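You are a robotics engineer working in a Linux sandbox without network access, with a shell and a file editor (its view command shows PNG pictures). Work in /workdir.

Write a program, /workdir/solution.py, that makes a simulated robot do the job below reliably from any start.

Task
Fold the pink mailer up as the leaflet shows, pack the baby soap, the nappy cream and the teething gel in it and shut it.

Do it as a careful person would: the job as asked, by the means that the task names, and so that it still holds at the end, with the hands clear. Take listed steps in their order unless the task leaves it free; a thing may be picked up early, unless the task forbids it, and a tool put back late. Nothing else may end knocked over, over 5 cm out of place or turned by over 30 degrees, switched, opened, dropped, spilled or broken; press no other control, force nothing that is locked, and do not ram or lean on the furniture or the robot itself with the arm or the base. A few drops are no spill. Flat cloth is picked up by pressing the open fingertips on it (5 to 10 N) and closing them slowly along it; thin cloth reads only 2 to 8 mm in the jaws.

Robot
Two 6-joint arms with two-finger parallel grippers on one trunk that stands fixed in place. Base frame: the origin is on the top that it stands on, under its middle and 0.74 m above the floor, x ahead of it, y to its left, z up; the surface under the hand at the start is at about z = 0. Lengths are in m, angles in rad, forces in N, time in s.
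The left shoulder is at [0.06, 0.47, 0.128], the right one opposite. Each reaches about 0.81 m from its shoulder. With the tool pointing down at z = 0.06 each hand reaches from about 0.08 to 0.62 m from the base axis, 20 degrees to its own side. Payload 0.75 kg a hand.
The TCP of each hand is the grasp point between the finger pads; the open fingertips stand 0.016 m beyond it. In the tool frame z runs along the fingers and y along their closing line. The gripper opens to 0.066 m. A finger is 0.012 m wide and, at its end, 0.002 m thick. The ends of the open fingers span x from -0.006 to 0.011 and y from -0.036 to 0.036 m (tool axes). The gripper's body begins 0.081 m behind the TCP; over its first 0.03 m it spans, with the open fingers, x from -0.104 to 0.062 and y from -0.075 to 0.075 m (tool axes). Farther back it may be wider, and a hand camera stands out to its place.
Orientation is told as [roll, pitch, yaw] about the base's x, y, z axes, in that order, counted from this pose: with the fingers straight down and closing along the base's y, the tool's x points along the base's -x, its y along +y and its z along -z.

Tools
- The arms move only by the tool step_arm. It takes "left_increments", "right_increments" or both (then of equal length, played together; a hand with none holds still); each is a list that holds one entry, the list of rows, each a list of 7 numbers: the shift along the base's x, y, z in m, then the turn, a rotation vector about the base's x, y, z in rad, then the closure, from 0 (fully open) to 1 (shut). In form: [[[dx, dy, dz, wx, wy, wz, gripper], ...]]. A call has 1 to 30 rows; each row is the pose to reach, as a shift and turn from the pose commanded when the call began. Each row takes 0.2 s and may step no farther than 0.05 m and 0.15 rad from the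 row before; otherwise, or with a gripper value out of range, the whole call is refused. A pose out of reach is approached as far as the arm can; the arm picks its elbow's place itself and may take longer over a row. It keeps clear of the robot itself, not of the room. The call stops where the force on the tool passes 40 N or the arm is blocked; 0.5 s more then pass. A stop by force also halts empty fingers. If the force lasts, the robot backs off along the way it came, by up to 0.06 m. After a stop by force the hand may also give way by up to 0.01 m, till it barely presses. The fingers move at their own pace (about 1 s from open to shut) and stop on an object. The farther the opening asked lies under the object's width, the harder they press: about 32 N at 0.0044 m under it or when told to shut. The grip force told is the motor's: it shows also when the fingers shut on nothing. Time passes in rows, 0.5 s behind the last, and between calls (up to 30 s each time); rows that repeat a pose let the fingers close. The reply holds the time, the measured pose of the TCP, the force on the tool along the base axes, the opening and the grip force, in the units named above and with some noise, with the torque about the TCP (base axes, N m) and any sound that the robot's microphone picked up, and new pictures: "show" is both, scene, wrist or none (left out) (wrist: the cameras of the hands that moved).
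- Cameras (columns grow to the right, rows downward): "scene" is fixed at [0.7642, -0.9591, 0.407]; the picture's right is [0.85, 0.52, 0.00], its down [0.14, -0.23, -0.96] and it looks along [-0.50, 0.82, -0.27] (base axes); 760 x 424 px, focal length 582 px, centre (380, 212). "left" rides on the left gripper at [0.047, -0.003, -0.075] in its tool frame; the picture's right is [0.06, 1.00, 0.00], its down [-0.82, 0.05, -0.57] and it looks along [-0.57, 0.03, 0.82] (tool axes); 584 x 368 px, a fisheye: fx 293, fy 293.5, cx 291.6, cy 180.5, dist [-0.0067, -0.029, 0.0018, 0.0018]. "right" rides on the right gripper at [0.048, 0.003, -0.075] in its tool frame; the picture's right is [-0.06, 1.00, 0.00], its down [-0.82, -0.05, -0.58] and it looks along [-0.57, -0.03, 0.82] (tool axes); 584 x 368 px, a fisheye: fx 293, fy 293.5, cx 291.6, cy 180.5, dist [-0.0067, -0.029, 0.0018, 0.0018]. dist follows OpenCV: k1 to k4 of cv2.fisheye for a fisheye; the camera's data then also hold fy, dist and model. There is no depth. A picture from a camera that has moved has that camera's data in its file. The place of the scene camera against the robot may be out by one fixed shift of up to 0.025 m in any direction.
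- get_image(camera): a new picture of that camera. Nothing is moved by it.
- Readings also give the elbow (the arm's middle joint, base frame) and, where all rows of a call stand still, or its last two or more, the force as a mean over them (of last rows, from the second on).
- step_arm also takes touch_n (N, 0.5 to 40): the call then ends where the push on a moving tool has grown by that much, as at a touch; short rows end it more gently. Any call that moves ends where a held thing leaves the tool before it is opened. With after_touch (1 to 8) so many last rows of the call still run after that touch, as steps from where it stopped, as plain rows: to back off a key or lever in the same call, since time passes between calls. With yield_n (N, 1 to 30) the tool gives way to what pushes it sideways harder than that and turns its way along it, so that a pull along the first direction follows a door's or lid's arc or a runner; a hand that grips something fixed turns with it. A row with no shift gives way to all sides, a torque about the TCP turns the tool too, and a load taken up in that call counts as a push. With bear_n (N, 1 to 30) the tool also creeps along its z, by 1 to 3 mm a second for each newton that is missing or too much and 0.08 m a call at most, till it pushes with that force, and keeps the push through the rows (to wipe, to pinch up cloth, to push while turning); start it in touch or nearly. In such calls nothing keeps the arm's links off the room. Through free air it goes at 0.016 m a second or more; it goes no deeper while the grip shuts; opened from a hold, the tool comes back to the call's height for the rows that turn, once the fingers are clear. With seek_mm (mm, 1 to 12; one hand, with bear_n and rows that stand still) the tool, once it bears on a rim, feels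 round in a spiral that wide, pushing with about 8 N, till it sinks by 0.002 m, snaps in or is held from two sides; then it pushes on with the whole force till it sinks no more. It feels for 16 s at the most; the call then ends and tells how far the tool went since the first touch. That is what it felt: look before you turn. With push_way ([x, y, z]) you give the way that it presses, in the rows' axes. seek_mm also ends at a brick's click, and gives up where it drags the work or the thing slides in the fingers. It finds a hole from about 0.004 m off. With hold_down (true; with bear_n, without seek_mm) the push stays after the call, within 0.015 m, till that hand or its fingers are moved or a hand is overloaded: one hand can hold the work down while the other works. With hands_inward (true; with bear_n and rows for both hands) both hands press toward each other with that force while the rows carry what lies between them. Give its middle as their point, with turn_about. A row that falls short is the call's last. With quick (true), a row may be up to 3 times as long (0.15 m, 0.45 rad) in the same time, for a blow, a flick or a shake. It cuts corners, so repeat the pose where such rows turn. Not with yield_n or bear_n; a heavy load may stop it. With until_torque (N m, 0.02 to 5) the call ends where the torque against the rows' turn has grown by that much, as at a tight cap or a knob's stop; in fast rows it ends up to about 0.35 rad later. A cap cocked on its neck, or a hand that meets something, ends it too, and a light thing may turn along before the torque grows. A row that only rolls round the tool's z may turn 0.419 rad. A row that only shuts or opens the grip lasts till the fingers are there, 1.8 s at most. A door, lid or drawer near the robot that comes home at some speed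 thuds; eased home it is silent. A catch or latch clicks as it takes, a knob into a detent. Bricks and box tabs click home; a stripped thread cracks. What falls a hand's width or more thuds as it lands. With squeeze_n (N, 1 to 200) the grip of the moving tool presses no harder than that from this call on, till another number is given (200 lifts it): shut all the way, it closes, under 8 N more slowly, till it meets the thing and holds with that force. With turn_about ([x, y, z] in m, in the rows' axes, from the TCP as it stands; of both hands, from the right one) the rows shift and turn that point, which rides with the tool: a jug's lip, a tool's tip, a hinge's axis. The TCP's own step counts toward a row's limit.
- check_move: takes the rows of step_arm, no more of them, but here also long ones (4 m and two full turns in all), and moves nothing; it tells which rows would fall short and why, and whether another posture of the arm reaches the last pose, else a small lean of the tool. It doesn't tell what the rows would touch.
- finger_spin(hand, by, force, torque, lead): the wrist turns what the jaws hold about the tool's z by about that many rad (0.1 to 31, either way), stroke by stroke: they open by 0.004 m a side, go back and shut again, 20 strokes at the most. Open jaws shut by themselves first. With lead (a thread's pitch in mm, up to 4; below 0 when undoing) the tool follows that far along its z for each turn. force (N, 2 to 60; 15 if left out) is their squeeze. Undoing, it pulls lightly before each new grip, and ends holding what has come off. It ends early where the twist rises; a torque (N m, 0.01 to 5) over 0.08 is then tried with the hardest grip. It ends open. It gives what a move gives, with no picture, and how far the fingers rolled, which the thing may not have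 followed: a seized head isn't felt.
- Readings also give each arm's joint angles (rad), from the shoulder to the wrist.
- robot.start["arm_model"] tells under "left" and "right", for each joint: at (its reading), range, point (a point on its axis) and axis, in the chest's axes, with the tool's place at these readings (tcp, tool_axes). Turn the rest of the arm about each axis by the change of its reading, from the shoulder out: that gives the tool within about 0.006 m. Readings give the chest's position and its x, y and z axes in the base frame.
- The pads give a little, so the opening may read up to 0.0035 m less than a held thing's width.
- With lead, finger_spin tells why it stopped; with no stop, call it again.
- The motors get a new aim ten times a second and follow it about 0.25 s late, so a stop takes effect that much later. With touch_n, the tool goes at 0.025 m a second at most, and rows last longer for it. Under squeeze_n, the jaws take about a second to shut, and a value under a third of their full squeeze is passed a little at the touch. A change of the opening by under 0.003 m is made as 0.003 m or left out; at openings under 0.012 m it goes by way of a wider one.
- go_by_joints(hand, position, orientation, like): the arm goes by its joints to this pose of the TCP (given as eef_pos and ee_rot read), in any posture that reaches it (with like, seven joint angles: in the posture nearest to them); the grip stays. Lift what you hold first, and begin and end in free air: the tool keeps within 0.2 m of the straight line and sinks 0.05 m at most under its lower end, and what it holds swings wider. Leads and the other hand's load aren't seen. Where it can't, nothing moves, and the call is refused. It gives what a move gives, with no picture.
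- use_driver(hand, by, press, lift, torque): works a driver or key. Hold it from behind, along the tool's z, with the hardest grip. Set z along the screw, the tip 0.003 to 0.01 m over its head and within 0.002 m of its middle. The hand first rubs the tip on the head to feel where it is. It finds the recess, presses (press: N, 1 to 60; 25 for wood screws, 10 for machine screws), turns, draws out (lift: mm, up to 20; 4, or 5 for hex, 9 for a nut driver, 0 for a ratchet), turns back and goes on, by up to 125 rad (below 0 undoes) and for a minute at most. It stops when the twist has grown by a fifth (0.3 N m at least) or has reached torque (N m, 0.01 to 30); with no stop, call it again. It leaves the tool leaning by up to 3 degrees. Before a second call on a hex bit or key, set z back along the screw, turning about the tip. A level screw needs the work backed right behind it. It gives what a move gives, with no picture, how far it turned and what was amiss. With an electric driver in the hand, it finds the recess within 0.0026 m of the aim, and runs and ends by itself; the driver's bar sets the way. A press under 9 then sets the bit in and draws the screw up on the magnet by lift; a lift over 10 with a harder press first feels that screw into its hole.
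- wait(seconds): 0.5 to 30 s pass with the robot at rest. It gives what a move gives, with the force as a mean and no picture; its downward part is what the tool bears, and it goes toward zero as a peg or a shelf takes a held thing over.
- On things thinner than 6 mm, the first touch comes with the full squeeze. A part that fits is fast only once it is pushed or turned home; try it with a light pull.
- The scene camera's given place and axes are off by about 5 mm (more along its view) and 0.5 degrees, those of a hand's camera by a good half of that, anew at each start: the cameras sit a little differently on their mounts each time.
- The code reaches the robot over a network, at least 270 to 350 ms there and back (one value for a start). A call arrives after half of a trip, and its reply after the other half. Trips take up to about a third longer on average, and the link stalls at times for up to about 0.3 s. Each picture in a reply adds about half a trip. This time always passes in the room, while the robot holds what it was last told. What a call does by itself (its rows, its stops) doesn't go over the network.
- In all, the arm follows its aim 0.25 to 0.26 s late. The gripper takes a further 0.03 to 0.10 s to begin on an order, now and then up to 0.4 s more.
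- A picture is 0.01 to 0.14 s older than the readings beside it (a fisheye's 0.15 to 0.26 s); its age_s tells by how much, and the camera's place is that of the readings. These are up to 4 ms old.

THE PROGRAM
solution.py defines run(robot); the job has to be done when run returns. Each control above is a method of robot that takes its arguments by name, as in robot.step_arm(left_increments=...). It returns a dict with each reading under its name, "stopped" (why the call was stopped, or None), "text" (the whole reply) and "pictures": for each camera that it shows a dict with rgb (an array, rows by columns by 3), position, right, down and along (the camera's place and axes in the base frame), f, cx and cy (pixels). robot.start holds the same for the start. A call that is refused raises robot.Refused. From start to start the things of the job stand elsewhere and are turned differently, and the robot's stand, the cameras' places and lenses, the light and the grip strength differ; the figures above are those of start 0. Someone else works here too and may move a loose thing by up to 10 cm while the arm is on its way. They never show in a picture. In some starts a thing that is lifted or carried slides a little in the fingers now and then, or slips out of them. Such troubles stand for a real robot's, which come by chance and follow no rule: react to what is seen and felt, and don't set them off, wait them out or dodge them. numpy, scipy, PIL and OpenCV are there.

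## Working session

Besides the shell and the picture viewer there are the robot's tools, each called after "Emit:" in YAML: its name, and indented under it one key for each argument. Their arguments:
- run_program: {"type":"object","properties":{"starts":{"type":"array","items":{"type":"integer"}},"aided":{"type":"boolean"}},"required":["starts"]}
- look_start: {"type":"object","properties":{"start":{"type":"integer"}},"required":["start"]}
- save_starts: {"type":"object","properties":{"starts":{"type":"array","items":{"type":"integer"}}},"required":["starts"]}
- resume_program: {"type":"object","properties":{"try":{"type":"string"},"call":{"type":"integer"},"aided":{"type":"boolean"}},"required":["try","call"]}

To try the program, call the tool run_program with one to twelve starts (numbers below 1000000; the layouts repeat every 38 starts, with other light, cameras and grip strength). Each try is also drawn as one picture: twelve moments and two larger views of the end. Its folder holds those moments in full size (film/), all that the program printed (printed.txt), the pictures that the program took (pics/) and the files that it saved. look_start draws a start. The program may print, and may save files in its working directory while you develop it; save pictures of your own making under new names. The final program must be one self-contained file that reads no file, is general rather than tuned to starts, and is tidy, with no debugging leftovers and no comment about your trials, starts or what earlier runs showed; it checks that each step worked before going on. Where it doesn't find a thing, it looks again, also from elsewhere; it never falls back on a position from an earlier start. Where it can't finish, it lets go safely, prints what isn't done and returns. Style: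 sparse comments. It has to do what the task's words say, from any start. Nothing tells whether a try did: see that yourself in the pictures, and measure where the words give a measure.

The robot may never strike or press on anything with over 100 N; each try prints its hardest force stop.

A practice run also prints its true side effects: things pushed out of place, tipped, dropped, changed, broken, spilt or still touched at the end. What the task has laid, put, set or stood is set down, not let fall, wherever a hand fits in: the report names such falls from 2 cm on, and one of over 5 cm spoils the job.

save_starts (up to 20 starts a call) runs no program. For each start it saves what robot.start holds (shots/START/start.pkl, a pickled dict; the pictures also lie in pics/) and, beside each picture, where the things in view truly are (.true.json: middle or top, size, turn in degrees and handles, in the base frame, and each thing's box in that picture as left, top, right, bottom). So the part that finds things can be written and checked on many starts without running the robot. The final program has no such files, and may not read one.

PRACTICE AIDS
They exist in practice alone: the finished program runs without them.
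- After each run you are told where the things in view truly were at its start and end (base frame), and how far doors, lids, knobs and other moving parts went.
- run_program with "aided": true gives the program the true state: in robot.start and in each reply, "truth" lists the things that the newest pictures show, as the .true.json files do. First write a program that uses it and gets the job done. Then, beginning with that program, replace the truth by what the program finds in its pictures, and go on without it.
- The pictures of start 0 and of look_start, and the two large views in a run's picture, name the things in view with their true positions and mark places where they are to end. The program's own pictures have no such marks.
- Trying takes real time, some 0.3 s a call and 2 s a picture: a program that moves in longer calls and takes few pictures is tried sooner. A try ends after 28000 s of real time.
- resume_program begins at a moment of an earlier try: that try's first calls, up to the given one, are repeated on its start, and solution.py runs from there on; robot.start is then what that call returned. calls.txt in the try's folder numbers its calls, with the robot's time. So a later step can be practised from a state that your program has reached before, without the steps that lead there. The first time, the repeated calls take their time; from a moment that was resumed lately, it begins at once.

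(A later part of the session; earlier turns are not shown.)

```bash
cd /workdir && cat src/f_job.py
```

```text
from e_see import *
#--
def touching(point, normal, rot):
    """The hand's pose with the foremost corner of its shut fingertips, seen along the normal, at the point's level."""
    return Pose(point - normal * (5.5 * abs(rot[:, 0] @ normal) + 2 * abs(rot[:, 1] @ normal)) * MM, rot)


def steps(a, b, step=10):
    return np.linspace(a, b, int(np.ceil(abs(b - a) / step)) + 1)[1:]


def arc(radius, angle):
    return vec(98.3, 1.5) + radius * vec(np.cos(angle * DEG), np.sin(angle * DEG))


def need(fact, otherwise):
    if not fact:
        raise Trouble(otherwise)


class Skills:
    """What the hands can do to the card. Lengths on the mailer are in mm, its angles in degrees."""

    def __init__(self, robot):
        self.arms = Arms(robot)
        self.left, self.right = self.arms.hands
        self.box = None

    def picture(self, hand):
        self.arms.play()
        return Picture(self.arms.call("get_image", camera=hand.name)["pictures"][hand.name], hand)

    def look(self, hand, *loose, views=(0, 0.04, 0.08)):
        """Measures the mailer anew for a hand that is in free air, from farther off too while in doubt."""
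        arms, start = self.arms, hand.aim
        arms.anchor(hand)
        pictures = [self.picture(hand), self.picture(arms.hand(-hand.side))]
        for farther in views:
            if farther:
                arms.travel(hand, start.ahead(-farther / 2) + farther * EZ)
                pictures.append(self.picture(hand))
            box, share, doubt = track(pictures, self.box, loose)
            if share < 0.6:
                near = np.linspace(-0.1, 0.1, 7)
                guess = search(pictures, [nudged(self.box, x, y, a) for x in near for y in near for a in (-0.3, 0, 0.3)], 0.012)
                box, share, doubt = max((box, share, doubt), track(pictures, guess, loose), key=lambda found: found[1])
            if share > 0.68 and doubt < 1.5 * MM:
                break
        if farther:
            arms.travel(hand, start)
        need(share > 0.45, "the mailer was not seen")
        self.box.pose, self.box.bend = box.pose, box.bend
        return pictures[0]

    def land(self, hand, pose):
        """Lowers the hand on what lies at the pose's height, and leaves it just touching."""
        arms = self.arms
        arms.move((hand, pose + 7 * MM * EZ))
        arms.settle(hand)
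        arms.go((hand, pose + 4 * MM * EZ))
        for z in np.arange(3.2, -14, -0.8) * MM:
            before = hand.now.p[2]
            arms.go((hand, pose + z * EZ))
            if hand.now.p[2] > before - 0.3 * MM and hand.force[2] > 4:
                arms.relax(hand)
                return
        raise Trouble("nothing was felt under the hand")

    def press(self, hand, spot, fingers, camera, grip, force=25):
        pose = touching(self.box.at(*spot), -EZ, self.box.tool(fingers, camera))
        pose += abs(pose.rot[2, 1]) * (1 - grip) * GAP / 2 * EZ
        self.arms.travel(hand, pose.ahead(-0.09), grip)
        self.land(hand, pose)
        spot = hand.now.p
        for share in (0.3, 0.7, 1, 1):
            self.arms.relax(hand, -share * force * EZ + 1000 * (spot - hand.now.p) * (1, 1, 0))

    def withdraw(self, *hands, by=0.09):
        self.arms.move(*[(h, h.now + 5 * MM * EZ) for h in hands], rows=3)
        self.arms.move(*[(h, h.aim.ahead(-by)) for h in hands])
        for hand in hands:
            self.arms.anchor(hand)

    def set_free(self, hand):
        """After a mishap: sets down what the hand carries, loosens its grip and draws it back."""
        arms = self.arms
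        arms.rows, hand.stopped = [], False
        arms.relax(hand)
        if hand.grip > 0.9 and 0.015 < hand.gap < 0.06:
            while hand.force[2] < 6 and hand.aim.p[2] > 0:
                arms.go((hand, hand.aim + -3 * MM * EZ))
        arms.go((hand, None, max(0, 0.85 - hand.gap / GAP)), rows=4)
        self.withdraw(hand, by=0.09 if hand.now.p[2] < 0.1 else 0.03)

    def slide(self, goal):
        arms, box = self.arms, self.box
        back, out = box.pose.rot.T, 112 if box.bend["back"] < 20 else 150
        for hand in arms.hands:
            self.press(hand, (12, out * hand.side, 3), back @ (0.05, -0.4 * hand.side, -1), back @ EY * hand.side, 1, 6)
        holds = {h: (box.pose.inv()(h.aim.p), h.aim.rot) for h in arms.hands}
        far = max(np.linalg.norm(goal(p) - box.pose(p)) for p, _ in holds.values())
        for t in steps(0, 1, 0.01 / (far + 0.01)):
            poses = {h: Pose(box.pose.toward(goal, t)(p), rot) for h, (p, rot) in holds.items()}
            arms.move(*[(h, pose, None, 3.5 * unit(pose.p - h.aim.p + 1e-9) - 6 * EZ) for h, pose in poses.items()])
        arms.play()
        box.pose = goal
        self.withdraw(*arms.hands)

    def pry(self, hand, name, length=51.4, along=8, force=11):
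        """Lifts a wing with one fingertip: by friction on its edge, or from below once there is a slit."""
        arms, box = self.arms, self.box
        edge, out, _ = box.spot(name, 0, length, along)
        rot = tool(-0.7 * out - EZ, box.way(-1, 0, 0))
        other = rot[:, 1] * np.sign(rot[2, 1]) * 0.3 * GAP
        start = Pose(edge + 3 * MM * out + other, rot)
        arms.travel(hand, start + 0.04 * EZ, 0.4)
        self.land(hand, start)
        felt = hand.now
        if box.bend[name] > 7:
            for a in steps(-4, 100):
                point, out, _ = box.spot(name, a, length - 10, along)
                arms.move((hand, felt + (point + other - start.p)), rows=2)
        else:
            for push in (6, 6, 9, 9, force, force):
                arms.go((hand, felt, None, -push * out - 2.5 * EZ))
                felt += out * ((hand.now.p - felt.p) @ out)
            felt = hand.now
            for a in (0.7, 1.5, 3, 5, *steps(5, 45, 4)):
                point, out, _ = box.spot(name, a, length, along)
                arms.go((hand, felt + (point - edge), None, -force * out))
                length += (hand.now.p - hand.aim.p) @ out / MM
                if length < 42:
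                    break
        arms.go((hand, hand.aim + 0.03 * out), rows=4)
        box.bend[name] = max(0, 0.6 * (a - 15))

    def pinch(self, hand, name, out, along, slant, camera, back, grip):
        """Grips a panel with the fingers in its plane; returns the hand's pose in the panel's frame."""
        arms, box = self.arms, self.box
        point, way, normal = box.spot(name, box.bend[name], out, along)
        crease = box.frame(name).rot @ np.abs(PANELS[name].axis)
        fingers = -way * np.cos(slant * DEG) + crease * np.sin(slant * DEG)
        side = cross(normal, fingers)
        pose = Pose(point, tool(fingers, side * np.sign(side @ box.way(*camera))))
        arms.travel(hand, pose.ahead(-back), grip)
        arms.move((hand, pose), speed=0.08)
        arms.settle(hand)
        arms.go((hand, None, 1), rows=5)
        if not 0.9 * MM < hand.gap < 8 * MM:
            arms.move((hand, None, grip), rows=4)
            arms.go((hand, pose.ahead(-back)))
            raise Trouble(f"the fingers missed the {name} panel")
        return box.frame(name).inv() @ pose

    def carry(self, hand, name, hold, bend):
        start = dict(self.box.bend)
        for t in steps(0, 1, 6 / max(abs(bend[k] - start[k]) for k in bend)):
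            self.box.bend.update({k: start[k] + t * (bend[k] - start[k]) for k in bend})
            self.arms.move((hand, self.box.frame(name) @ hold))

    def crease(self, hand, name, along, rot, start, gap=0.0, top=152):
        """Bends a raised wall far over, so that it springs back to upright."""
        arms, box = self.arms, self.box

        def behind(angle, force):
            point, _, normal = box.spot(name, angle, 52, along, -1.5)
            jaws = rot(angle)[:, 1]
            pose = Pose(point + jaws * np.sign(jaws @ normal) * gap / 2, rot(angle)) if gap else touching(point, normal, rot(angle))
            return hand, pose, 1 - gap / GAP, force * normal
        for a in steps(start, 135):
            box.bend[name] = max(a, box.bend[name])
            arms.move(behind(a, 3 * (a > 85)), speed=0.08)
        arms.play()
        _, far, _, normal = behind(top, 1)
        for force in [6, 9, 14, 19] + [24] * 14:
            arms.relax(hand, force * normal)
            if (hand.now.p - far.p) @ normal > 0:
                break
        arms.relax(hand, hand.push * 0.4)
        for a in steps(150, 70):
            box.bend[name] = max(a, 88)
            arms.move(behind(a, 0), speed=0.06)

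    def flap(self, name):
        """Turns an ear or a wing in with one finger, squeezes it flat against its wall and leaves that wall upright."""
        arms, box = self.arms, self.box
        end, side = np.sign(PANELS[name].crease[:2])
        hand, hinge = arms.hand(side), abs(PANELS[name].crease[1]) / MM
        heights, slopes, wide, last = ((18, 41), (35, 21), 43, 45) if "ear" in name else ((108, 112), (22, 22), 60, 85)

        def at(inside, y, stage=1.0, gap=wide):
            point = box.at(end * (56.5 - inside + gap / 2), side * (hinge + y), np.interp(stage, (0, 1), heights))
            return hand, Pose(point, box.slanted(side, np.interp(stage, (0, 1), slopes))), 1 - gap * MM / GAP
        first = min(box.bend[name], 0) - 30
        arms.travel(hand, at(46 * np.sin(first * DEG), 72, 0)[1] + 0.04 * EZ, at(0, 0)[2])
        for a in (first, *steps(first, last)):
            box.bend[name] = max(a + 10, -20)
            arms.move(at(44 * np.sin(a * DEG), 44 * np.cos(a * DEG), 0), speed=0.06)
        box.bend[name] = 92
        arms.move(at(0.7 * wide, 5, 0.5), speed=0.06)
        arms.move(at(30, -22), speed=0.06)
        arms.go(at(22, -22, gap=40), rows=3)
        arms.go((hand, None, 1), rows=8)
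        squeezed = hand.gap / MM
        arms.move(at(36, -22, gap=36), rows=8)
        arms.move(at(36, 10, gap=36), speed=0.04)
        arms.go(at(36, 65))
        if not 3.2 < squeezed < 8:
            box.bend[name] = 20
            raise Trouble(f"the {name} did not fold")

    def astride(self, side, y, z, lean=0.0, gap=0.0, x=0.0):
        """The goal for a hand over a side wall, told by the place of its outer fingertip."""
        s, c = np.sin(lean * DEG), np.cos(lean * DEG)
        pose = Pose(self.box.at(x, side * (y - c * gap / 2), z + s * gap / 2), self.box.tool((-0.17, -side * s, -c), (-1, 0, 0)))
        return self.arms.hand(side), pose, 1 - gap * MM / GAP

    def let_go(self, side):
        self.arms.move((self.arms.hand(side), None, 0.5), rows=4)
        self.arms.move(self.astride(side, 112, 76, 12, 33))
        self.arms.anchor(self.arms.hand(side))

    def seat(self, side):
        arms, hand = self.arms, self.arms.hand(side)
        arms.move(self.astride(side, 93, 78, 15), rows=4)
        self.land(hand, self.astride(side, 93, 65, 15)[1])
        for force in (8, 15, 22, 24):
            arms.relax(hand, -force * EZ)
        arms.move(self.astride(side, 93, 78, 15), rows=3)
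        arms.go((hand, hand.aim + self.box.way(0.02, 0.09 * side, 0.04)))

    def shift(self, hand, goal):
        hold, start = self.box.pose.inv() @ hand.aim, self.box.pose
        for t in steps(0, 1, 0.1):
            self.box.pose = start.toward(goal, t)
            self.arms.move((hand, self.box.pose @ hold))
        self.arms.play()
        for force in (6, 6, 10, 14):
            self.arms.relax(hand, -force * EZ)

    def corner(self, lid, tuck, off=0.0):
        """The goal with one fingertip on the outside of the lid and one on the outside of the tuck flap."""
        box = self.box.bent({"lid": lid})
        (a, _, down), (b, _, back) = box.spot("lid", lid, 86, -40, -4), box.spot("tuck", tuck, 34, -40, -4)
        push = np.interp(lid, (0, 15), (0, 1.3)) * down + np.interp(tuck, (50 if lid < 67.5 else 100, 108), (0, 3.6)) * back
        jaws, along = unit(b - a), box.way(0, 1, 0)
        inward, slant = cross(along, jaws), np.interp(lid, (20, 50), (64, 48))
        fingers = inward * np.cos(slant * DEG) + along * np.sin(slant * DEG)
        return self.right, Pose((a + b) / 2 - off * inward, tool(fingers, -along)), 1 - np.linalg.norm(b - a) / GAP, push
```

```bash
cd /workdir && cat src/b_arm.py src/d_box.py
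```

```text
from a_math import *
#--
JOINTS = [0, 1, 3, 4, 5, 6]
TIP = Pose((0.003, 0, 0.016))
GAP = 0.066
STIFFNESS = vec(80, 260, 230, 55, 110, 20)


class Chain:
    """Kinematics of one arm, from the model that the robot tells."""

    def __init__(self, start, name):
        model = start["arm_model"][name]
        chest = np.round(start["chest position"], 3)
        self.at = np.array(model["at"])[JOINTS]
        self.low, self.high = np.array(model["range"])[JOINTS].T
        self.points = np.array(model["point"])[JOINTS] + chest
        self.axes = np.array([unit(model["axis"][j]) for j in JOINTS])
        self.tool = Pose(model["tcp"] + chest, Rotation.from_matrix(np.transpose(model["tool_axes"])).as_matrix())

    def links(self, q):
        frame, points, axes = Pose(), [], []
        for point, axis, angle in zip(self.points, self.axes, q - self.at):
            points.append(frame(point))
            axes.append(frame.rot @ axis)
            frame = frame @ about(point, axis * angle)
        return frame @ self.tool, np.array(points), np.array(axes)

    def tcp(self, q):
        return self.links(q)[0]

    def solve(self, goal, q):
        for _ in range(40):
            tcp, points, axes = self.links(q)
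            err = np.r_[goal.p - tcp.p, 0.2 * rotvec(goal.rot @ tcp.rot.T)]
            if err @ err < 1e-10:
                break
            jac = np.hstack([cross(axes, tcp.p - points), 0.2 * axes])
            step = np.linalg.solve(jac @ jac.T + 1e-5 * np.eye(6), jac @ err)
            q = np.clip(q + step * min(1, 0.4 / np.abs(step).max()), self.low + 0.02, self.high - 0.02)
        return q, np.sqrt(err @ err)

    def posture(self, goal):
        """The joints for a pose, elbow up and wrist bent down."""
        wrist = goal.ahead(-0.2).p - self.points[1]
        q = vec(np.arctan2(wrist[1], wrist[0]) * self.axes[0, 2], 0, 1.6, 0, 1.3, 0)
        for _ in range(2):
            tcp = self.tcp(q)
            swing = cross(tcp.rot[:, 2], goal.rot[:, 2])
            swing *= np.arctan2(np.linalg.norm(swing), tcp.rot[:, 2] @ goal.rot[:, 2]) / (np.linalg.norm(swing) + 1e-12)
            q = self.solve(Pose(goal.p, turn(swing) @ tcp.rot), q * vec(1, 1, 1, 1, 1, 0))[0]
        tcp, _, axes = self.links(q)
        q[5] = wrap(q[5] + rotvec(goal.rot @ tcp.rot.T) @ axes[5])
        if abs(q[3]) > (2.1 if q[4] > 0 else np.pi - 2.1):
            q[3:] = wrap(q[3] + np.pi), -q[4], wrap(q[5] + np.pi)
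        return self.solve(goal, q)

    def reach(self, point, q):
        """The joints that bring the fingertips to a point with the wrist as it is."""
        for _ in range(20):
            tcp, points, axes = self.links(q)
            tip = (tcp @ TIP).p
            if np.linalg.norm(point - tip) < 1e-5:
                break
            jac = cross(axes, tip - points)[:3]
            step = np.linalg.solve(jac @ jac.T + 1e-4 * np.eye(3), jac @ (point - tip))
            q = np.clip(q + np.r_[np.clip(step, -0.3, 0.3), 0, 0, 0], self.low + 0.05, self.high - 0.05)
        return q

    def loads(self, q, push):
        tcp, points, axes = self.links(q)
        weight = np.zeros(6)
        for n, mass, centre in ((2, 0.8, 0.3 * points[1] + 0.7 * points[2]),
                                (3, 0.75, 0.15 * points[2] + 0.85 * points[3]),
                                (5, 0.75, tcp.ahead(-0.125).p)):
            weight[:n] += (cross(centre - points[:n], -9.81 * mass * EZ) * axes[:n]).sum(1)
        return weight, cross(axes, (tcp @ TIP).p - points) @ push


class Hand:
    """One arm. Its poses are the true ones of the point between the fingertips."""

    def __init__(self, start, name):
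        self.name = name
        self.side = 1 if name == "left" else -1
        self.chain = Chain(start, name)
        self.offsets, self.base, self.mount = np.zeros(6), np.zeros(3), np.zeros(6)
        self.balance = None
        self.read(start)
        self.grip = 0.0
        self.adrift, self.stopped = True, False
        self.rebase()

    def read(self, reply):
        self.told = Pose(reply[self.name + "_eef_pos"], from_rpy(reply[self.name + "_ee_rot"]))
        self.q_told = self.chain.solve(self.told, np.array(reply[self.name + "_joint angles"])[JOINTS])[0]
        self.force = np.array(reply[self.name + "_contact_force"])
        self.gap = reply[self.name + "_finger_gap"]

    def rebase(self):
        self.sent = self.told
        self.q = self.q_told + self.offsets
        self.aim, self.push = self.now, np.zeros(3)
        self.slide = np.zeros(6)
        self.trim = np.zeros(6)

    @property
    def now(self):
        return self.chain.tcp(self.q_told + self.offsets) @ TIP + self.base

    def command(self, aim, push, near=None):
        """The pose to ask for so that the sagging, sticking joints end at the aim."""
        q, miss = self.chain.solve(aim @ TIP.inv() + -self.base, self.q if near is None else near)
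        if miss > 0.01:
            raise Trouble(f"the {self.name} hand cannot reach {aim.p.round(3).tolist()}, joints {q.round(2).tolist()}")
        self.slide = np.clip(self.slide + (q - self.q) / 0.002, -1, 1)
        self.q, self.aim, self.push = q, aim, push
        weight, effort = self.chain.loads(q, push)
        sag = vec(0, 2.7, 2.6, 15, 14, 0) * weight
        stick = vec(1.5, 6, 8, 3.5, 3.5, 3.5) + vec(0, 1, 0, 0, 0, 0) * np.abs(weight)
        return self.chain.tcp(q - self.offsets + self.trim + (stick * self.slide - sag) / 1000 + effort / STIFFNESS)


class Arms:
    """Collects rows for both hands and plays them."""

    def __init__(self, robot):
        self.robot = robot
        self.left, self.right = self.hands = [Hand(robot.start, n) for n in ("left", "right")]
        self.rows = []
        self.clicks = 0

    def hand(self, side):
        return self.left if side > 0 else self.right

    def call(self, tool, **args):
        reply = getattr(self.robot, tool)(**args)
        self.clicks += sum(line.count("click") for line in reply["text"].splitlines() if line.startswith("heard"))
        if "left_eef_pos" in reply:
            for hand in self.hands:
                hand.read(reply)
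        return reply

    def move(self, *goals, speed=0.12, spin=0.55, rows=1):
        """Each goal is (hand, pose or None[, grip or None[, push]])."""
        plan = {}
        for hand, pose, grip, push in ((tuple(g) + (None, None))[:4] for g in goals):
            pose = hand.aim if pose is None else pose
            plan[hand] = (hand.aim, pose, hand.push, np.zeros(3) if push is None else np.asarray(push, float),
                          hand.grip, hand.grip if grip is None else grip)
            angle = np.linalg.norm(rotvec(pose.rot @ hand.aim.rot.T))
            rows = max(rows, np.linalg.norm(pose.p - hand.aim.p) / speed / 0.2, angle / spin / 0.2)
        rows = int(np.ceil(rows - 1e-6))
        for t in np.arange(1, rows + 1) / rows:
            row = {}
            for hand, (a, b, push_a, push_b, grip_a, grip_b) in plan.items():
                hand.grip = grip_a + t * (grip_b - grip_a)
                row[hand] = (hand.command(a.toward(b, t), push_a + t * (push_b - push_a)), hand.grip)
            self.rows.append(row)

    def travel(self, hand, pose, grip=None, speed=0.16):
        """Like move, but the wrist goes by its joints into the posture that suits the pose."""
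        start, q0, grip0 = hand.aim.p, hand.q, hand.grip
        q1 = hand.chain.posture(pose @ TIP.inv() + -hand.base)[0]
        n = int(max(np.linalg.norm(pose.p - start) / speed / 0.2, np.abs(q1 - q0)[3:].sum() / 0.14)) + 1
        for t in np.arange(1, n + 1) / n:
            q = hand.chain.reach(start + t * (pose.p - start) - hand.base, np.r_[hand.q[:3], (q0 + t * (q1 - q0))[3:]])
            hand.grip = grip0 if grip is None else grip0 + t * (grip - grip0)
            self.rows.append({hand: (hand.command(pose if t == 1 else hand.chain.tcp(q) @ TIP + hand.base, np.zeros(3), q), hand.grip)})

    def play(self, carrying=False):
        rows, self.rows = self.rows, []
        used = [h for h in self.hands if any(h in row for row in rows)]
        last = {h: (h.sent, next((row[h][1] for row in rows if h in row), h.grip)) for h in self.hands}
        full = []
        for row in rows:
            row = {**last, **row}
            n = max(int(max(np.linalg.norm(row[h][0].p - last[h][0].p) / 0.048,
                            np.linalg.norm(rotvec(row[h][0].rot @ last[h][0].rot.T)) / 0.13)) + 1 for h in used)
            full += [{h: (last[h][0].toward(row[h][0], k / n), row[h][1]) for h in self.hands} for k in range(1, n + 1)]
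            last = row
        while full:
            n = 1
            while n < min(30, len(full)) and all(
                    np.linalg.norm(rotvec(full[n][h][0].rot @ h.sent.rot.T)) < 1.6 for h in used):
                n += 1
            part, full = full[:n], full[n:]
            before = {h: h.told for h in self.hands}
            stop = self.call("step_arm", **{
                h.name + "_increments": [[np.r_[row[h][0].p - h.sent.p, rotvec(row[h][0].rot @ h.sent.rot.T),
                                                np.clip(row[h][1], 0, 1)].tolist() for row in part]] for h in used})["stopped"]
            for h in self.hands:
                h.sent = part[-1][h][0] if not stop else h.told if h in used else before[h]
                h.adrift = h.adrift or bool(stop)
            row = re.search(r"row (\d+)", str(stop))
            if row and "left the tool" in stop and not carrying:
                for h in used:
                    self.anchor(h)
                self.rows = part[min(int(row.group(1)), n) - 1:] + full
                return self.play()
            if stop:
                for h in used:
                    h.stopped = True
                for h in self.hands:
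                    h.rebase()
                raise Trouble(f"a move was stopped ({stop})")

    def anchor(self, hand):
        """After a stop the pose that the robot aims at is unknown; a move by the joints sets it anew."""
        self.play()
        if hand.adrift:
            self.call("go_by_joints", hand=hand.name, position=hand.sent.p.tolist(), orientation=to_rpy(hand.sent.rot).tolist(),
                      like=np.insert(hand.q_told, 2, 0).tolist())
            hand.adrift = False

    def go(self, *goals, **how):
        self.move(*goals, **how)
        self.play()

    def relax(self, hand, push=(0, 0, 0)):
        """The hand stays where it has got to, and pushes with just this force."""
        hand.q, hand.aim = hand.q_told + hand.offsets, hand.now
        hand.slide, hand.trim = np.zeros(6), np.zeros(6)
        self.go((hand, None, None, push))

    def settle(self, *hands, within=0.0008, tries=3):
        """In free air, trims the commands till the hands stand at their aims."""
        self.play()
        for _ in range(tries):
            off = [h for h in hands if np.linalg.norm(h.now.p - h.aim.p) > within]
            if not off:
                break
            for h in off:
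                err = h.q - h.q_told - h.offsets
                big = np.abs(err) > vec(1, 1, 1.2, 3, 2.5, 6) / 1000
                same = np.sign(err) * h.slide > 0.5
                h.slide = np.where(big & ~same, 0.7 * np.sign(err), h.slide)
                h.trim = np.clip(h.trim + 0.8 * err * big, -0.02, 0.02)
            self.go(*[(h, None, None, h.push) for h in off], rows=2)


def tool(fingers, camera):
    """The rotation with the fingers along one direction and the hand's camera toward another."""
    z = unit(fingers)
    y = unit(cross(z, camera))
    return np.column_stack([cross(y, z), y, z])
from c_cam import *
#--
# The die line in mm. x runs from the lid to the front wall; "+" and "-" tell the sign of y.
def mirrored(half):
    return half + [(x, -y) for x, y in reversed(half) if y]


def die_line():
    """name: (parent, a point of the crease, the way from the crease into the panel, outline)"""
    notch = [(106, 0), (107, 4.5), (109.3, 8), (113, 10.4), (117, 11)]
    round_end = [(-263, 83), (-270, 81.6), (-276, 77.7), (-280, 72), (-281, 65)]
    ear = [(59.3, 95), (116, 95), (114.4, 121), (99, 146.3), (63, 146.3), (59.5, 142.5)]
    wing = [(-120, 87), (-125.6, 104), (-134.5, 116.3), (-149.5, 128.8), (-166, 138.4), (-202.3, 138.4), (-220, 87)]
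    parts = {
        "floor": (None, (0, 0), (1, 0), mirrored([(56.5, 98.3), (-56.5, 98.3)])),
        "front": ("floor", (56.5, 0), (1, 0), mirrored(notch + [(117, 95), (56.5, 95)])),
        "back": ("floor", (-56.5, 0), (-1, 0), mirrored([(-56.5, 95), (-117.6, 95), (-117.6, 87)])),
        "lid": ("back", (-117.6, 0), (-1, 0), mirrored([(-117.6, 87), (-220, 87), (-227.4, 87)])),
        "tuck": ("lid", (-227.4, 0), (-1, 0), mirrored([(-227.4, 83)] + round_end)),
    }
    for s, k in (("+", 1), ("-", -1)):
        for name, parent, crease, outline in (
                ("front ear", "front", (88, 95), ear),
                ("back ear", "back", (-88, 95), [(-x, y) for x, y in ear]),
                ("wing", "lid", (-184, 87), wing),
                ("outer", "floor", (0, 98.3), [(58, 98.3), (58, 159.3), (-58, 159.3), (-58, 98.3)]),
                ("top", "outer" + s, (0, 159.3), [(54, 159.3), (54, 166.1), (-54, 166.1), (-54, 159.3)]),
                ("inner", "top" + s, (0, 166.1), [(54, 166.1), (51, 224), (-51, 224), (-54, 166.1)])):
            parts[name + s] = (parent, (crease[0], k * crease[1]), (0, k), [(x, k * y) for x, y in outline])
    return parts


def dense(corners, step=4 * MM):
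    return np.vstack([a + np.outer(np.linspace(0, 1, int(np.linalg.norm(b - a) / step) + 1, endpoint=False), b - a)
                      for a, b in zip(corners, np.roll(corners, -1, 0))])


class Panel:
    def __init__(self, parent, crease, way, outline):
        self.parent = parent
        self.crease = vec(*crease, 1.5) * MM
        self.way = vec(*way, 0)
        self.axis = cross(self.way, EZ)
        self.outline = dense(np.array([(x, y, 1.5) for x, y in outline]) * MM)


PANELS = {name: Panel(*data) for name, data in die_line().items()}
SIGN = {1: "+", -1: "-"}


class Mailer:
    """Where the mailer lies and how far each crease is bent, in degrees."""
    colour = "pink"

    def __init__(self, pose, bend=None):
        self.pose = pose
        self.bend = {**dict.fromkeys(PANELS, 0.0), **(bend or {})}

    def bent(self, bend):
        return Mailer(self.pose, {**self.bend, **bend})

    def frame(self, name):
        panel = PANELS[name]
        if panel.parent is None:
            return self.pose
        return self.frame(panel.parent) @ about(panel.crease, panel.axis * self.bend[name] * DEG)

    def faces(self, eye):
        for name, panel in PANELS.items():
            frame = self.frame(name)
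            yield frame(panel.outline + np.copysign(1.5 * MM, frame.inv()(eye)[2]) * EZ)

    def placed(self, pose):
        return Mailer(pose, self.bend)

    def play(self, name):
        """By how many degrees a crease may have given."""
        if self.frame(name).rot[2, 2] > 0.995 and name != "lid":
            return 0.4
        return 0.8 if name.startswith(("outer", "top", "inner")) and self.bend["inner" + name[-1]] > 80 else 3.0

    def spot(self, name, angle, out, along=0.0, inside=0.0):
        """A point of a panel bent so far, the way out from its crease and the normal of its inner face."""
        panel, frame = PANELS[name], self.bent({name: angle}).frame(name)
        point = panel.crease + (panel.way * out + np.abs(panel.axis) * along + EZ * inside) * MM
        return frame(point), frame.rot @ panel.way, frame.rot[:, 2]

    def at(self, x, y, z):
        return self.pose(vec(x, y, z) * MM)

    def holds(self, point):
        return (np.abs(self.pose.inv()(point)[:2]) < (0.06, 0.1)).all()

    def way(self, x, y, z):
        return self.pose.rot @ vec(x, y, z)

    def tool(self, fingers, camera):
        return self.pose.rot @ tool(fingers, camera)

    def slanted(self, side, down):
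        """A tool that points in from one side, with its camera below it."""
        return self.tool((0, -side, -np.tan(down * DEG)), -EZ)


class Packet:
    """A carton; its pose is that of the middle of its foot, with x along it."""

    def __init__(self, name, colour, size, pose=None):
        self.name, self.colour, self.size, self.pose = name, colour, np.array(size), pose or Pose()
        square = np.array([(1, 1, 1), (1, 1, -1), (1, -1, -1), (1, -1, 1)])
        self.sides = [dense((np.roll(square, k, 1) * s + EZ) * self.size / 2, 2.5 * MM) for k in range(3) for s in (1, -1)]

    def faces(self, eye):
        return map(self.pose, self.sides)

    def placed(self, pose):
        return Packet(self.name, self.colour, self.size, pose)


GOODS = (Packet("teething gel", "green", (0.075, 0.026, 0.018)),
         Packet("nappy cream", "blue", (0.085, 0.028, 0.020)),
         Packet("baby soap", "yellow", (0.066, 0.044, 0.020)))
```

```bash
cd /workdir && cat dev/use.sh dev/lg.sh dev/sum.sh dev/build.py; ls dev; cat solution.py
```

```text
#!/bin/bash
# use.sh [run first] [last]: writes the development solution.py
cd /workdir
if [ -n "$2" ]; then A="'$1',$2,${3:-99}"; grep "^STAGE $2 " runs/$1/log.txt; else A="None,0,${1:-99}"; fi
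cat > solution.py <<F
import sys; sys.path[:0]=['/workdir/src','/workdir/dev']
from harness import dev_run
def run(robot): dev_run(robot,$A)
F
#!/bin/bash
# lg.sh run from to keepRegex : per-call log with only the matching bends
python3 - "$@" <<'F'
import sys,re
run,a,b,keep=sys.argv[1],int(sys.argv[2]),int(sys.argv[3]),sys.argv[4]
for l in open(f'/workdir/runs/{run}/log.txt'):
    m=re.match(r' +\[(\d+)\]',l)
    if m and a<=int(m[1])<=b:
        if '|' not in l: print(l.strip()[:200]);continue
        h,t=l.rsplit('|',1)
        if 'err' not in keep: h=re.sub(r' e\([^)]*\)','',h)
        if 'gap' not in keep: h=re.sub(r' g[0-9.-]+ ',' ',h)
        print(h.strip(),*[w for w in t.split() if re.match('(%s)[=(0-9-]'%keep,w)])
F
#!/bin/bash
# sum.sh RUNPREFIX : one line per start with the calls per stage and troubles
cd /workdir
for d in runs/$1*; do python3 - $d <<'P'
import sys,re
L=open(sys.argv[1]+'/log.txt').read().split('\n');out=[]
for l in L:
    if l.startswith('STAGE'): m=re.match(r'STAGE (\d+).*call (\d+) clicks (\d+)',l);out.append('%s@%s'%(m[1],m[2]));c=m[3]
    elif l.startswith(('TROUBLE','FAILED','DONE')): out.append('<'+l.replace('TROUBLE ','').replace('need:18 ','')[:70]+'>')
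    elif l.startswith('   [') and 'heard: click' not in l: out.append('{'+l.strip()[:50]+'}')
r=[]
for o in out:
    if not r or re.sub(r'\d','',o)!=re.sub(r'\d','',r[-1]) or '@' in o: r.append(o)
print(sys.argv[1][5:],'clicks',c,' '.join(r)[:900])
P
done
import glob,re
out=['"""Folds the pink mailer as its leaflet shows, packs the three baby goods in it and shuts it."""']
for f in sorted(glob.glob('/workdir/src/*.py')):
    s=open(f).read()
    if '#--\n' in s: s='\n'+s.split('#--\n',1)[1]
    out.append(s)
s='\n'.join(out)
s=re.sub(r'.*best\.why.*\n','',s)
s=re.sub(r'.*self\.clicks.*\n','',s) if s.count('.clicks')==2 else s
open('/workdir/solution.py','w').write(s)
compile(s,'solution.py','exec');print(len(s.splitlines()),'lines')
__pycache__
an1.py
an2.py
an3.py
an4.py
build.py
cam.py
dry.py
ev.py
fit1.pkl
flat.py
geo.py
geom0.py
grip.py
harness.py
kin.py
lg.sh
mont.py
mv.py
opt_ear.py
ov.py
poses0.npy
rect1.py
show.sh
sub.py
sum.sh
synth.py
t_cal.py
t_cal2.py
t_cal3.py
table.py
use.sh
import sys; sys.path[:0]=['/workdir/src','/workdir/dev']
from harness import dev_run
def run(robot): dev_run(robot,None,0,99)
```

```bash
cd /workdir && cat dev/harness.py; grep -n -E "STAGE 12|TROUBLE" runs/056_start31/log.txt; bash dev/lg.sh 056_start31 698 770 'box|y|lid|tuck|back=|front=|wing|gap' | cut -c1-190
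```

```text
import sys,pickle,os,time,json
sys.path[:0]=['/workdir/src','/workdir/dev']
from d_box import *
from PIL import Image
np.set_printoptions(precision=1,suppress=True,linewidth=200)
LOG=None
def log(*a):
    global LOG
    if LOG is None: LOG=open('log.txt','a')
    print(*a,file=LOG,flush=True)
SHORT={'front wall':'F','back wall':'B','lid':'lid','tuck flap':'tuck','left front ear':'fe-','right front ear':'fe+','left back ear':'be-','right back ear':'be+','left outer wall':'o-','right outer wall':'o+','left wall top':'t-','right wall top':'t+','left inner wall':'i-','right inner wall':'i+','left lid wing':'w-','right lid wing':'w+'}
NAMES={'F':'front','B':'back','lid':'lid','tuck':'tuck','fe':'front ear','be':'back ear','o':'outer','t':'top','i':'inner','w':'wing'}
def long(k): return NAMES[k] if k in NAMES else NAMES[k[:-1]]+k[-1]
def middle(k):
    x,y={'front':(87,0),'back':(-87,0),'lid':(-172.5,0),'tuck':(-254,0),'front ear':(87.5,120),'back ear':(-87.5,120),'outer':(0,129),'top':(0,162.7),'inner':(0,196),'wing':(-173,110)}[k.rstrip('+-')]
    return vec(x,-y if k[-1]=='-' else y,1.5)*MM
class Spy:
    def __init__(s,robot,n=0):
        s.r=robot;s.start=robot.start;s.Refused=robot.Refused;s.n=n;s.T={};s.note(robot.start);s.k=0;s.hist=[];s.bend={}
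    def note(s,o):
        s.last=o
        if 'left_torque' in o: s.arm=o
        s.fresh={t['name']:t for t in o.get('truth',[])}
        s.T.update(s.fresh)
    def __getattr__(s,name):
        if name.startswith('__'): raise AttributeError(name)
        f=getattr(s.r,name)
        def g(**k):
            o=f(**k);s.n+=1;s.note(o)
            for l in o['text'].split('\n'):
                if not l.startswith(('clock','left_','right_','chest','left joints','right joints','truth','taken')) and l.strip(): log('   [%d] %s'%(s.n,l[:300]))
            return o
        return g
    def box(s):
        m=s.T['pink mailer'];i=s.T['pink mailer inside'];yaw=(m['yaw']-90)*DEG
        d=np.array(m['centre'][:2])-i['top'][:2]
        if d@[np.cos(yaw),np.sin(yaw)]<0: yaw=wrap(yaw+np.pi)
        P=[(np.zeros(2),m['centre'][:2])]
        for n,l in (('left outer wall',(0,-.0983)),('right outer wall',(0,.0983)),('front wall',(.0565,0)),('back wall',(-.0565,0))):
            if 'pink mailer '+n in s.fresh and type(s.r).__name__!='Fake': P.append((np.array(l),s.fresh['pink mailer '+n]['pivot'][:2]))
        o=least_squares(lambda x:np.r_[np.ravel([on_table(*x)(np.r_[l,0])[:2]-p for l,p in P]),(x[2]-yaw)*0.057],[*m['centre'][:2],yaw])
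        return on_table(*o.x)
    def bends(s):
        """listed angles, and unlisted ones from their children's places"""
        B=s.box();seen={long(SHORT[n[12:]]):t for n,t in s.fresh.items() if 'now' in t}
        bend={k:t['now'] for k,t in seen.items()};old=getattr(s,'bend',{})
        free=set()
        for k in seen:
            while PANELS[k].parent!='floor':
                k=PANELS[k].parent
                if k not in seen: free.add(k)
        free=sorted(free)
        if free:
            def r(x):
                m=Mailer(B,{**bend,**dict(zip(free,x))})
                return np.r_[np.ravel([m.frame(k)(middle(k))-t['centre'] for k,t in seen.items()])*1000,(x-x0)*0.003]
            x0=np.array([old.get(k,45.) for k in free]);bend.update(zip(free,least_squares(r,x0).x))
        s.bend={**old,**bend}
        return bend
    def state(s):
        m=s.T['pink mailer'];back={long(v):v for v in SHORT.values()}
        return 'box%s y%.1f%s '%(fm(np.array(m['centre'])*1000),rotvec(s.box().rot)[2]/DEG,' t%s'%m['tilt'] if m['tilt'] else '')+' '.join('%s=%.0f'%(back[n],v) for n,v in sorted(s.bends().items()) if abs(v)>2.5)
    def snap(s,tag,*cams):
        for c in cams or ('scene',):
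            o=s.get_image(camera=c)
            Image.fromarray(o['pictures'][c]['rgb']).save('s%02d_%s_%s.png'%(s.k,tag,c));s.k+=1
def fm(v,d=0): return '('+','.join('%.*f'%(d,round(x,d)+0) for x in v)+')'
from g_main import *
import f_job,g_main,traceback
CUR=None
def aided(): return 'pink mailer' in CUR.arms.robot.T
def where():
    f=sys._getframe(1);out=[]
    while f:
        if f.f_code.co_filename.endswith(('f_job.py','g_main.py')): return '%s:%d'%(f.f_code.co_name,f.f_lineno)
        f=f.f_back
BACK={long(v):v for v in SHORT.values()}
_play=Arms.play
def play(A,**k):
    used=[h for h in A.hands if any(h in r for r in A.rows)]
    try: _play(A,**k)
    finally:
        if used and CUR.box:
            B=(A.robot.box()+CUR.__dict__.get('bias',0) if aided() else CUR.box.pose).inv()
            log(' [%d]'%A.robot.n,where(),*['%s@%s e%s F%s g%.1f |'%(h.name[0],fm(B(h.now.p)*1000),fm(B.rot@(h.now.p-h.aim.p)*1000),fm(B.rot@h.force),h.gap*1000) for h in used],A.robot.state() if aided() else '')
Arms.play=play
def keep(tag,*data):
    spy=CUR.arms.robot
    import copy
    P=[copy.copy(v) for v in data[0]]
    for v in P: v.masks=v.dark=v.white=v.saved=None
    pickle.dump((P,*data[1:]),open('%s_%04d.pkl'%(tag,spy.n),'wb'))
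def kept(path):
    D=pickle.load(open(path,'rb'))
    for v in D[0]: v.sort()
    return D
_track=track
def track2(P,box,loose):
    r=_track(P,box,loose);spy=CUR.arms.robot;b=r[0];T=None;n=spy.n;f=sys._getframe(2)
    if f.f_code.co_name in('beside','face_lid'): f=f.f_back
    s='%s y%.1f '%(fm(b.pose.p[:2]*1000),rotvec(b.pose.rot)[2]/DEG)+' '.join('%s=%.0f'%(BACK[k],b.bend[k]) for k in loose)
    if aided():
        t=spy.bends();T=Mailer(spy.box()+CUR.bias,spy.bend)
        s+=' err%s '%fm(np.r_[T.pose.inv()(b.pose.p)[:2]*1000,rotvec(b.pose.rot@T.pose.rot.T)[2]/DEG],1)+' '.join('%s=%.0f/%.0f'%(BACK[k],b.bend[k],v) for k,v in t.items() if abs(b.bend[k]-v)>3)
    keep('look',P,box.bent({}),loose,T)
    log('LOOK[%d] %s %s %.2f %.1f'%(n,f.f_code.co_name,P[0].hand.name[0],r[1],r[2]*1000),s)
    return r
f_job.track=track2
_cal=calibrate
def cal2(P,box):
    keep('cal',P,box);b,c=_cal(P,box)
    CUR.bias=(b.pose.p-CUR.arms.robot.box().p) if aided() else np.zeros(3)
    log('CAL',fm(CUR.bias*1000,1),fm(100*c[:,0]/c[:,1]),*[fm(h.base*1000) for h in CUR.arms.hands]);return b,c
g_main.calibrate=cal2
_find=find_packet
def find2(P,g):
    p=_find(P,g);t=CUR.arms.robot.fresh.get(g.name);keep('find'+g.colour,P,g,t)
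    if p or 'contents' not in where(): log('FIND[%d]'%CUR.arms.robot.n,where(),g.colour,p and (fm(CUR.box.pose.inv()(p.pose.p)[:2]*1000)+' %d/%d %s h%d'%(*p.why,p.size[2]*1000)),p and t and 'err%s %.0f'%(fm((p.pose.p-t['centre']-CUR.bias)[:2]*1000),wrap(2*(rotvec(p.pose.rot)[2]-t['yaw']*DEG))/2/DEG) or '')
    return p
g_main.find_packet=find2
def tinit(s,*a): log('TROUBLE',where(),*a)
Trouble.__init__=tinit
def save(tag):
    A=CUR.arms;A.play();r=A.robot;A.robot=None
    pickle.dump((CUR,r.n,r.T,r.bend),open('ck_%s.pkl'%tag,'wb'));A.robot=r
def load(path,robot):
    global CUR
    CUR,n,T,bend=pickle.load(open(path,'rb'))
    spy=Spy(robot,n);T.update(spy.T);spy.T=T if spy.T else {};spy.bend=bend;CUR.arms.robot=spy
    return CUR
def dev_run(robot,run=None,first=0,last=99):
    global CUR
    if run: load('/workdir/runs/%s/ck_%d.pkl'%(run,first),robot)
    else: CUR=Job(Spy(robot))
    for k,(name,stage) in enumerate(CUR.stages()):
        if k<first: continue
        save(k);log('STAGE',k,name,'call',CUR.arms.robot.n,'clicks',CUR.arms.clicks)
        if k>last: break
        try: stage()
        except Exception as e:
            log('FAILED',name,'' if isinstance(e,Trouble) else traceback.format_exc());break
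    else: log('DONE')
    CUR.arms.robot.snap('end')
def overlay(v,thing,span=6,scale=1.0,text=''):
    im=v.rgb.copy();m=v.masks[thing.colour]
    im[m]=im[m]*0.75+np.array([0,0,60]);im[v.dark]=im[v.dark]*0.5+np.array([0,40,0])
    L=v.loops(thing);free,n,g=v.edges(L,thing.colour,span)
    for p,d in zip(np.vstack(L)[free],g): cv2.circle(im,tuple(np.round(p*8).astype(int).tolist()),8,(0,255,0) if abs(d)<2.5 else (255,0,0),-1,shift=3)
    im=cv2.resize(im,None,fx=scale,fy=scale,interpolation=cv2.INTER_AREA)
    cv2.putText(im,text,(4,im.shape[0]-6),0,0.45,(255,255,0),1)
    return im
def sheet(ims,cols,out='/tmp/a.png'):
    ims=list(ims);ims+=[ims[0]*0]*(-len(ims)%cols)
    Image.fromarray(np.vstack([np.hstack(ims[i:i+cols]) for i in range(0,len(ims),cols)])).save(out)
608:STAGE 12 shut the lid call 698 clicks 4
638:TROUBLE need:18 the lid did not stay shut
684:TROUBLE need:18 the lid did not stay shut
732:TROUBLE need:18 the lid did not stay shut
776:TROUBLE need:18 the lid did not stay shut
[700] look:36 l@(42,174,130) F(2,-2,0) g66.0 box(247,34,2) y0.3 lid=-4
[703] land:59 l@(18,90,74) F(-2,2,0) g52.2 box(247,34,2) y0.1 tuck=46
[704] land:59 l@(18,89,74) F(2,-2,-1) g52.2 box(247,34,2) y0.1 tuck=46
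[705] land:59 l@(15,91,73) F(0,-1,-1) g52.2 box(247,34,2) y0.1 tuck=46
[706] land:59 l@(14,89,74) F(0,0,-1) g52.2 box(247,34,2) y0.1 tuck=46
[707] land:60 l@(15,89,71) F(0,0,1) g52.2 box(247,34,2) y0.1 tuck=46
[708] land:63 l@(15,89,70) F(0,0,1) g52.2 box(247,34,2) y0.1 tuck=46
[709] land:63 l@(15,90,69) F(0,0,1) g52.2 box(247,34,2) y0.1 tuck=46
[710] land:63 l@(15,90,69) F(0,0,2) g52.2 box(247,34,2) y0.1 tuck=46
[711] land:63 l@(15,89,68) F(0,0,2) g52.2 box(247,34,2) y0.1 tuck=46
[712] land:63 l@(15,89,68) F(1,0,2) g52.2 box(247,34,2) y0.1 tuck=46
[713] land:63 l@(14,89,67) F(1,-1,2) g52.2 box(247,34,2) y0.1 tuck=46
[714] land:63 l@(14,89,67) F(0,1,4) g52.2 box(247,34,2) y0.1 tuck=46
[715] land:63 l@(15,88,67) F(0,0,5) g52.2 box(247,34,2) y0.1 tuck=46
[716] land:65 l@(15,89,67) F(-1,1,2) g52.2 box(247,34,2) y0.1 tuck=46
[717] press:76 l@(15,89,67) F(0,-1,5) g52.2 box(247,34,2) y0.1 tuck=46
[718] press:76 l@(15,89,66) F(1,-1,12) g52.0 box(247,34,2) y0.1 tuck=46
[719] press:76 l@(15,89,66) F(3,-3,22) g52.0 box(248,34,2) y0.2 tuck=46
[720] press:76 l@(15,89,66) F(2,-4,23) g52.0 box(248,34,2) y0.2 tuck=46
[721] look:36 r@(-18,-169,150) F(1,3,0) g66.0 box(248,34,2) y0.4
[725] follow:407 r@(20,-42,115) F(0,1,4) g39.3 box(248,34,2) y0.7 lid=42 tuck=116
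[726] follow:407 r@(33,-42,93) F(2,0,4) g39.4 box(248,34,2) y0.7 lid=58 tuck=115
[727] follow:407 r@(49,-43,83) F(1,0,4) g54.6 box(248,35,2) y1.1 lid=68 tuck=72
[728] withdraw:82 l@(17,144,140) F(1,0,-2) g52.2 box(248,35,2) y0.7 lid=69 tuck=72
[729] follow:407 r@(52,-42,55) F(-2,-3,7) g55.1 box(248,35,2) y0.7 lid=84 tuck=67
[732] look:36 r@(-20,-160,150) F(-2,-1,-1) g63.2 box(251,28,2) y0.6 lid=45
[735] look:36 l@(39,179,129) F(-3,1,-1) g63.6 box(251,28,2) y0.6 lid=45
[738] land:59 l@(18,91,74) F(-1,2,-1) g52.5 box(251,28,2) y0.6 lid=46 tuck=64
[739] land:59 l@(18,90,74) F(-1,3,0) g52.5 box(251,28,2) y0.7 lid=45 tuck=64
[740] land:59 l@(16,90,74) F(1,-2,0) g52.5 box(251,27,2) y0.9 lid=45 tuck=64
[741] land:59 l@(17,92,73) F(2,-3,-1) g52.5 box(251,27,2) y0.9 lid=45 tuck=64
[742] land:60 l@(17,91,72) F(-1,0,1) g52.5 box(251,27,2) y0.9 lid=45 tuck=64
[743] land:63 l@(17,91,71) F(0,-1,1) g52.5 box(251,27,2) y0.9 lid=45 tuck=64
[744] land:63 l@(17,92,69) F(1,0,2) g52.5 box(251,27,2) y0.9 lid=45 tuck=64
[745] land:63 l@(17,92,69) F(1,0,2) g52.5 box(251,27,2) y0.9 lid=45 tuck=64
[746] land:63 l@(17,91,68) F(1,0,1) g52.5 box(251,27,2) y0.9 lid=45 tuck=64
[747] land:63 l@(17,91,68) F(1,1,1) g52.5 box(251,27,2) y0.9 lid=45 tuck=64
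[748] land:63 l@(17,91,67) F(1,0,3) g52.5 box(251,27,2) y0.9 lid=45 tuck=64
[749] land:63 l@(17,91,66) F(0,0,4) g52.5 box(251,27,2) y0.9 lid=45 tuck=64
[750] land:65 l@(17,91,66) F(0,-1,2) g52.5 box(251,27,2) y0.9 lid=45 tuck=64
[751] press:76 l@(17,91,66) F(2,-3,4) g52.5 box(251,27,2) y0.9 lid=45 tuck=64
[752] press:76 l@(17,92,66) F(1,-3,15) g52.5 box(251,27,3) y0.9 lid=45 tuck=64
[753] press:76 l@(17,92,66) F(1,-3,21) g52.5 box(251,28,2) y0.9 lid=45 tuck=64
[754] press:76 l@(17,92,66) F(2,-2,22) g52.5 box(251,28,2) y0.9 lid=45 tuck=64
[755] look:36 r@(-19,-166,150) F(2,2,0) g63.2 box(251,28,2) y0.9 lid=45 tuck=64
[758] picture:30 r@(-19,-180,205) F(0,0,-1) g63.2 box(251,28,2) y1.0 lid=45 tuck=64
[760] look:36 r@(-17,-167,150) F(-2,-1,-1) g63.2 box(251,28,2) y1.0 lid=45 tuck=64
[763] picture:30 r@(-16,-179,205) F(1,1,-2) g63.2 box(251,28,2) y1.0 lid=45 tuck=64
[766] pinch:147 r@(50,-72,131) F(-1,-2,0) g45.2 box(251,28,2) y1.1 lid=45 tuck=64
[767] pinch:147 r@(51,-69,131) F(-1,-1,0) g45.2 box(251,28,2) y1.1 lid=45 tuck=64
[768] pinch:147 r@(51,-70,131) F(3,1,-1) g45.1 box(250,28,2) y0.7 lid=45 tuck=64
[769] pinch:147 r@(51,-70,130) F(3,1,0) g45.2 box(250,28,2) y0.7 lid=45 tuck=64
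[770] pinch:148 r@(46,-69,128) F(1,1,0) g1.9 box(250,28,2) y0.7 lid=45 tuck=65
```

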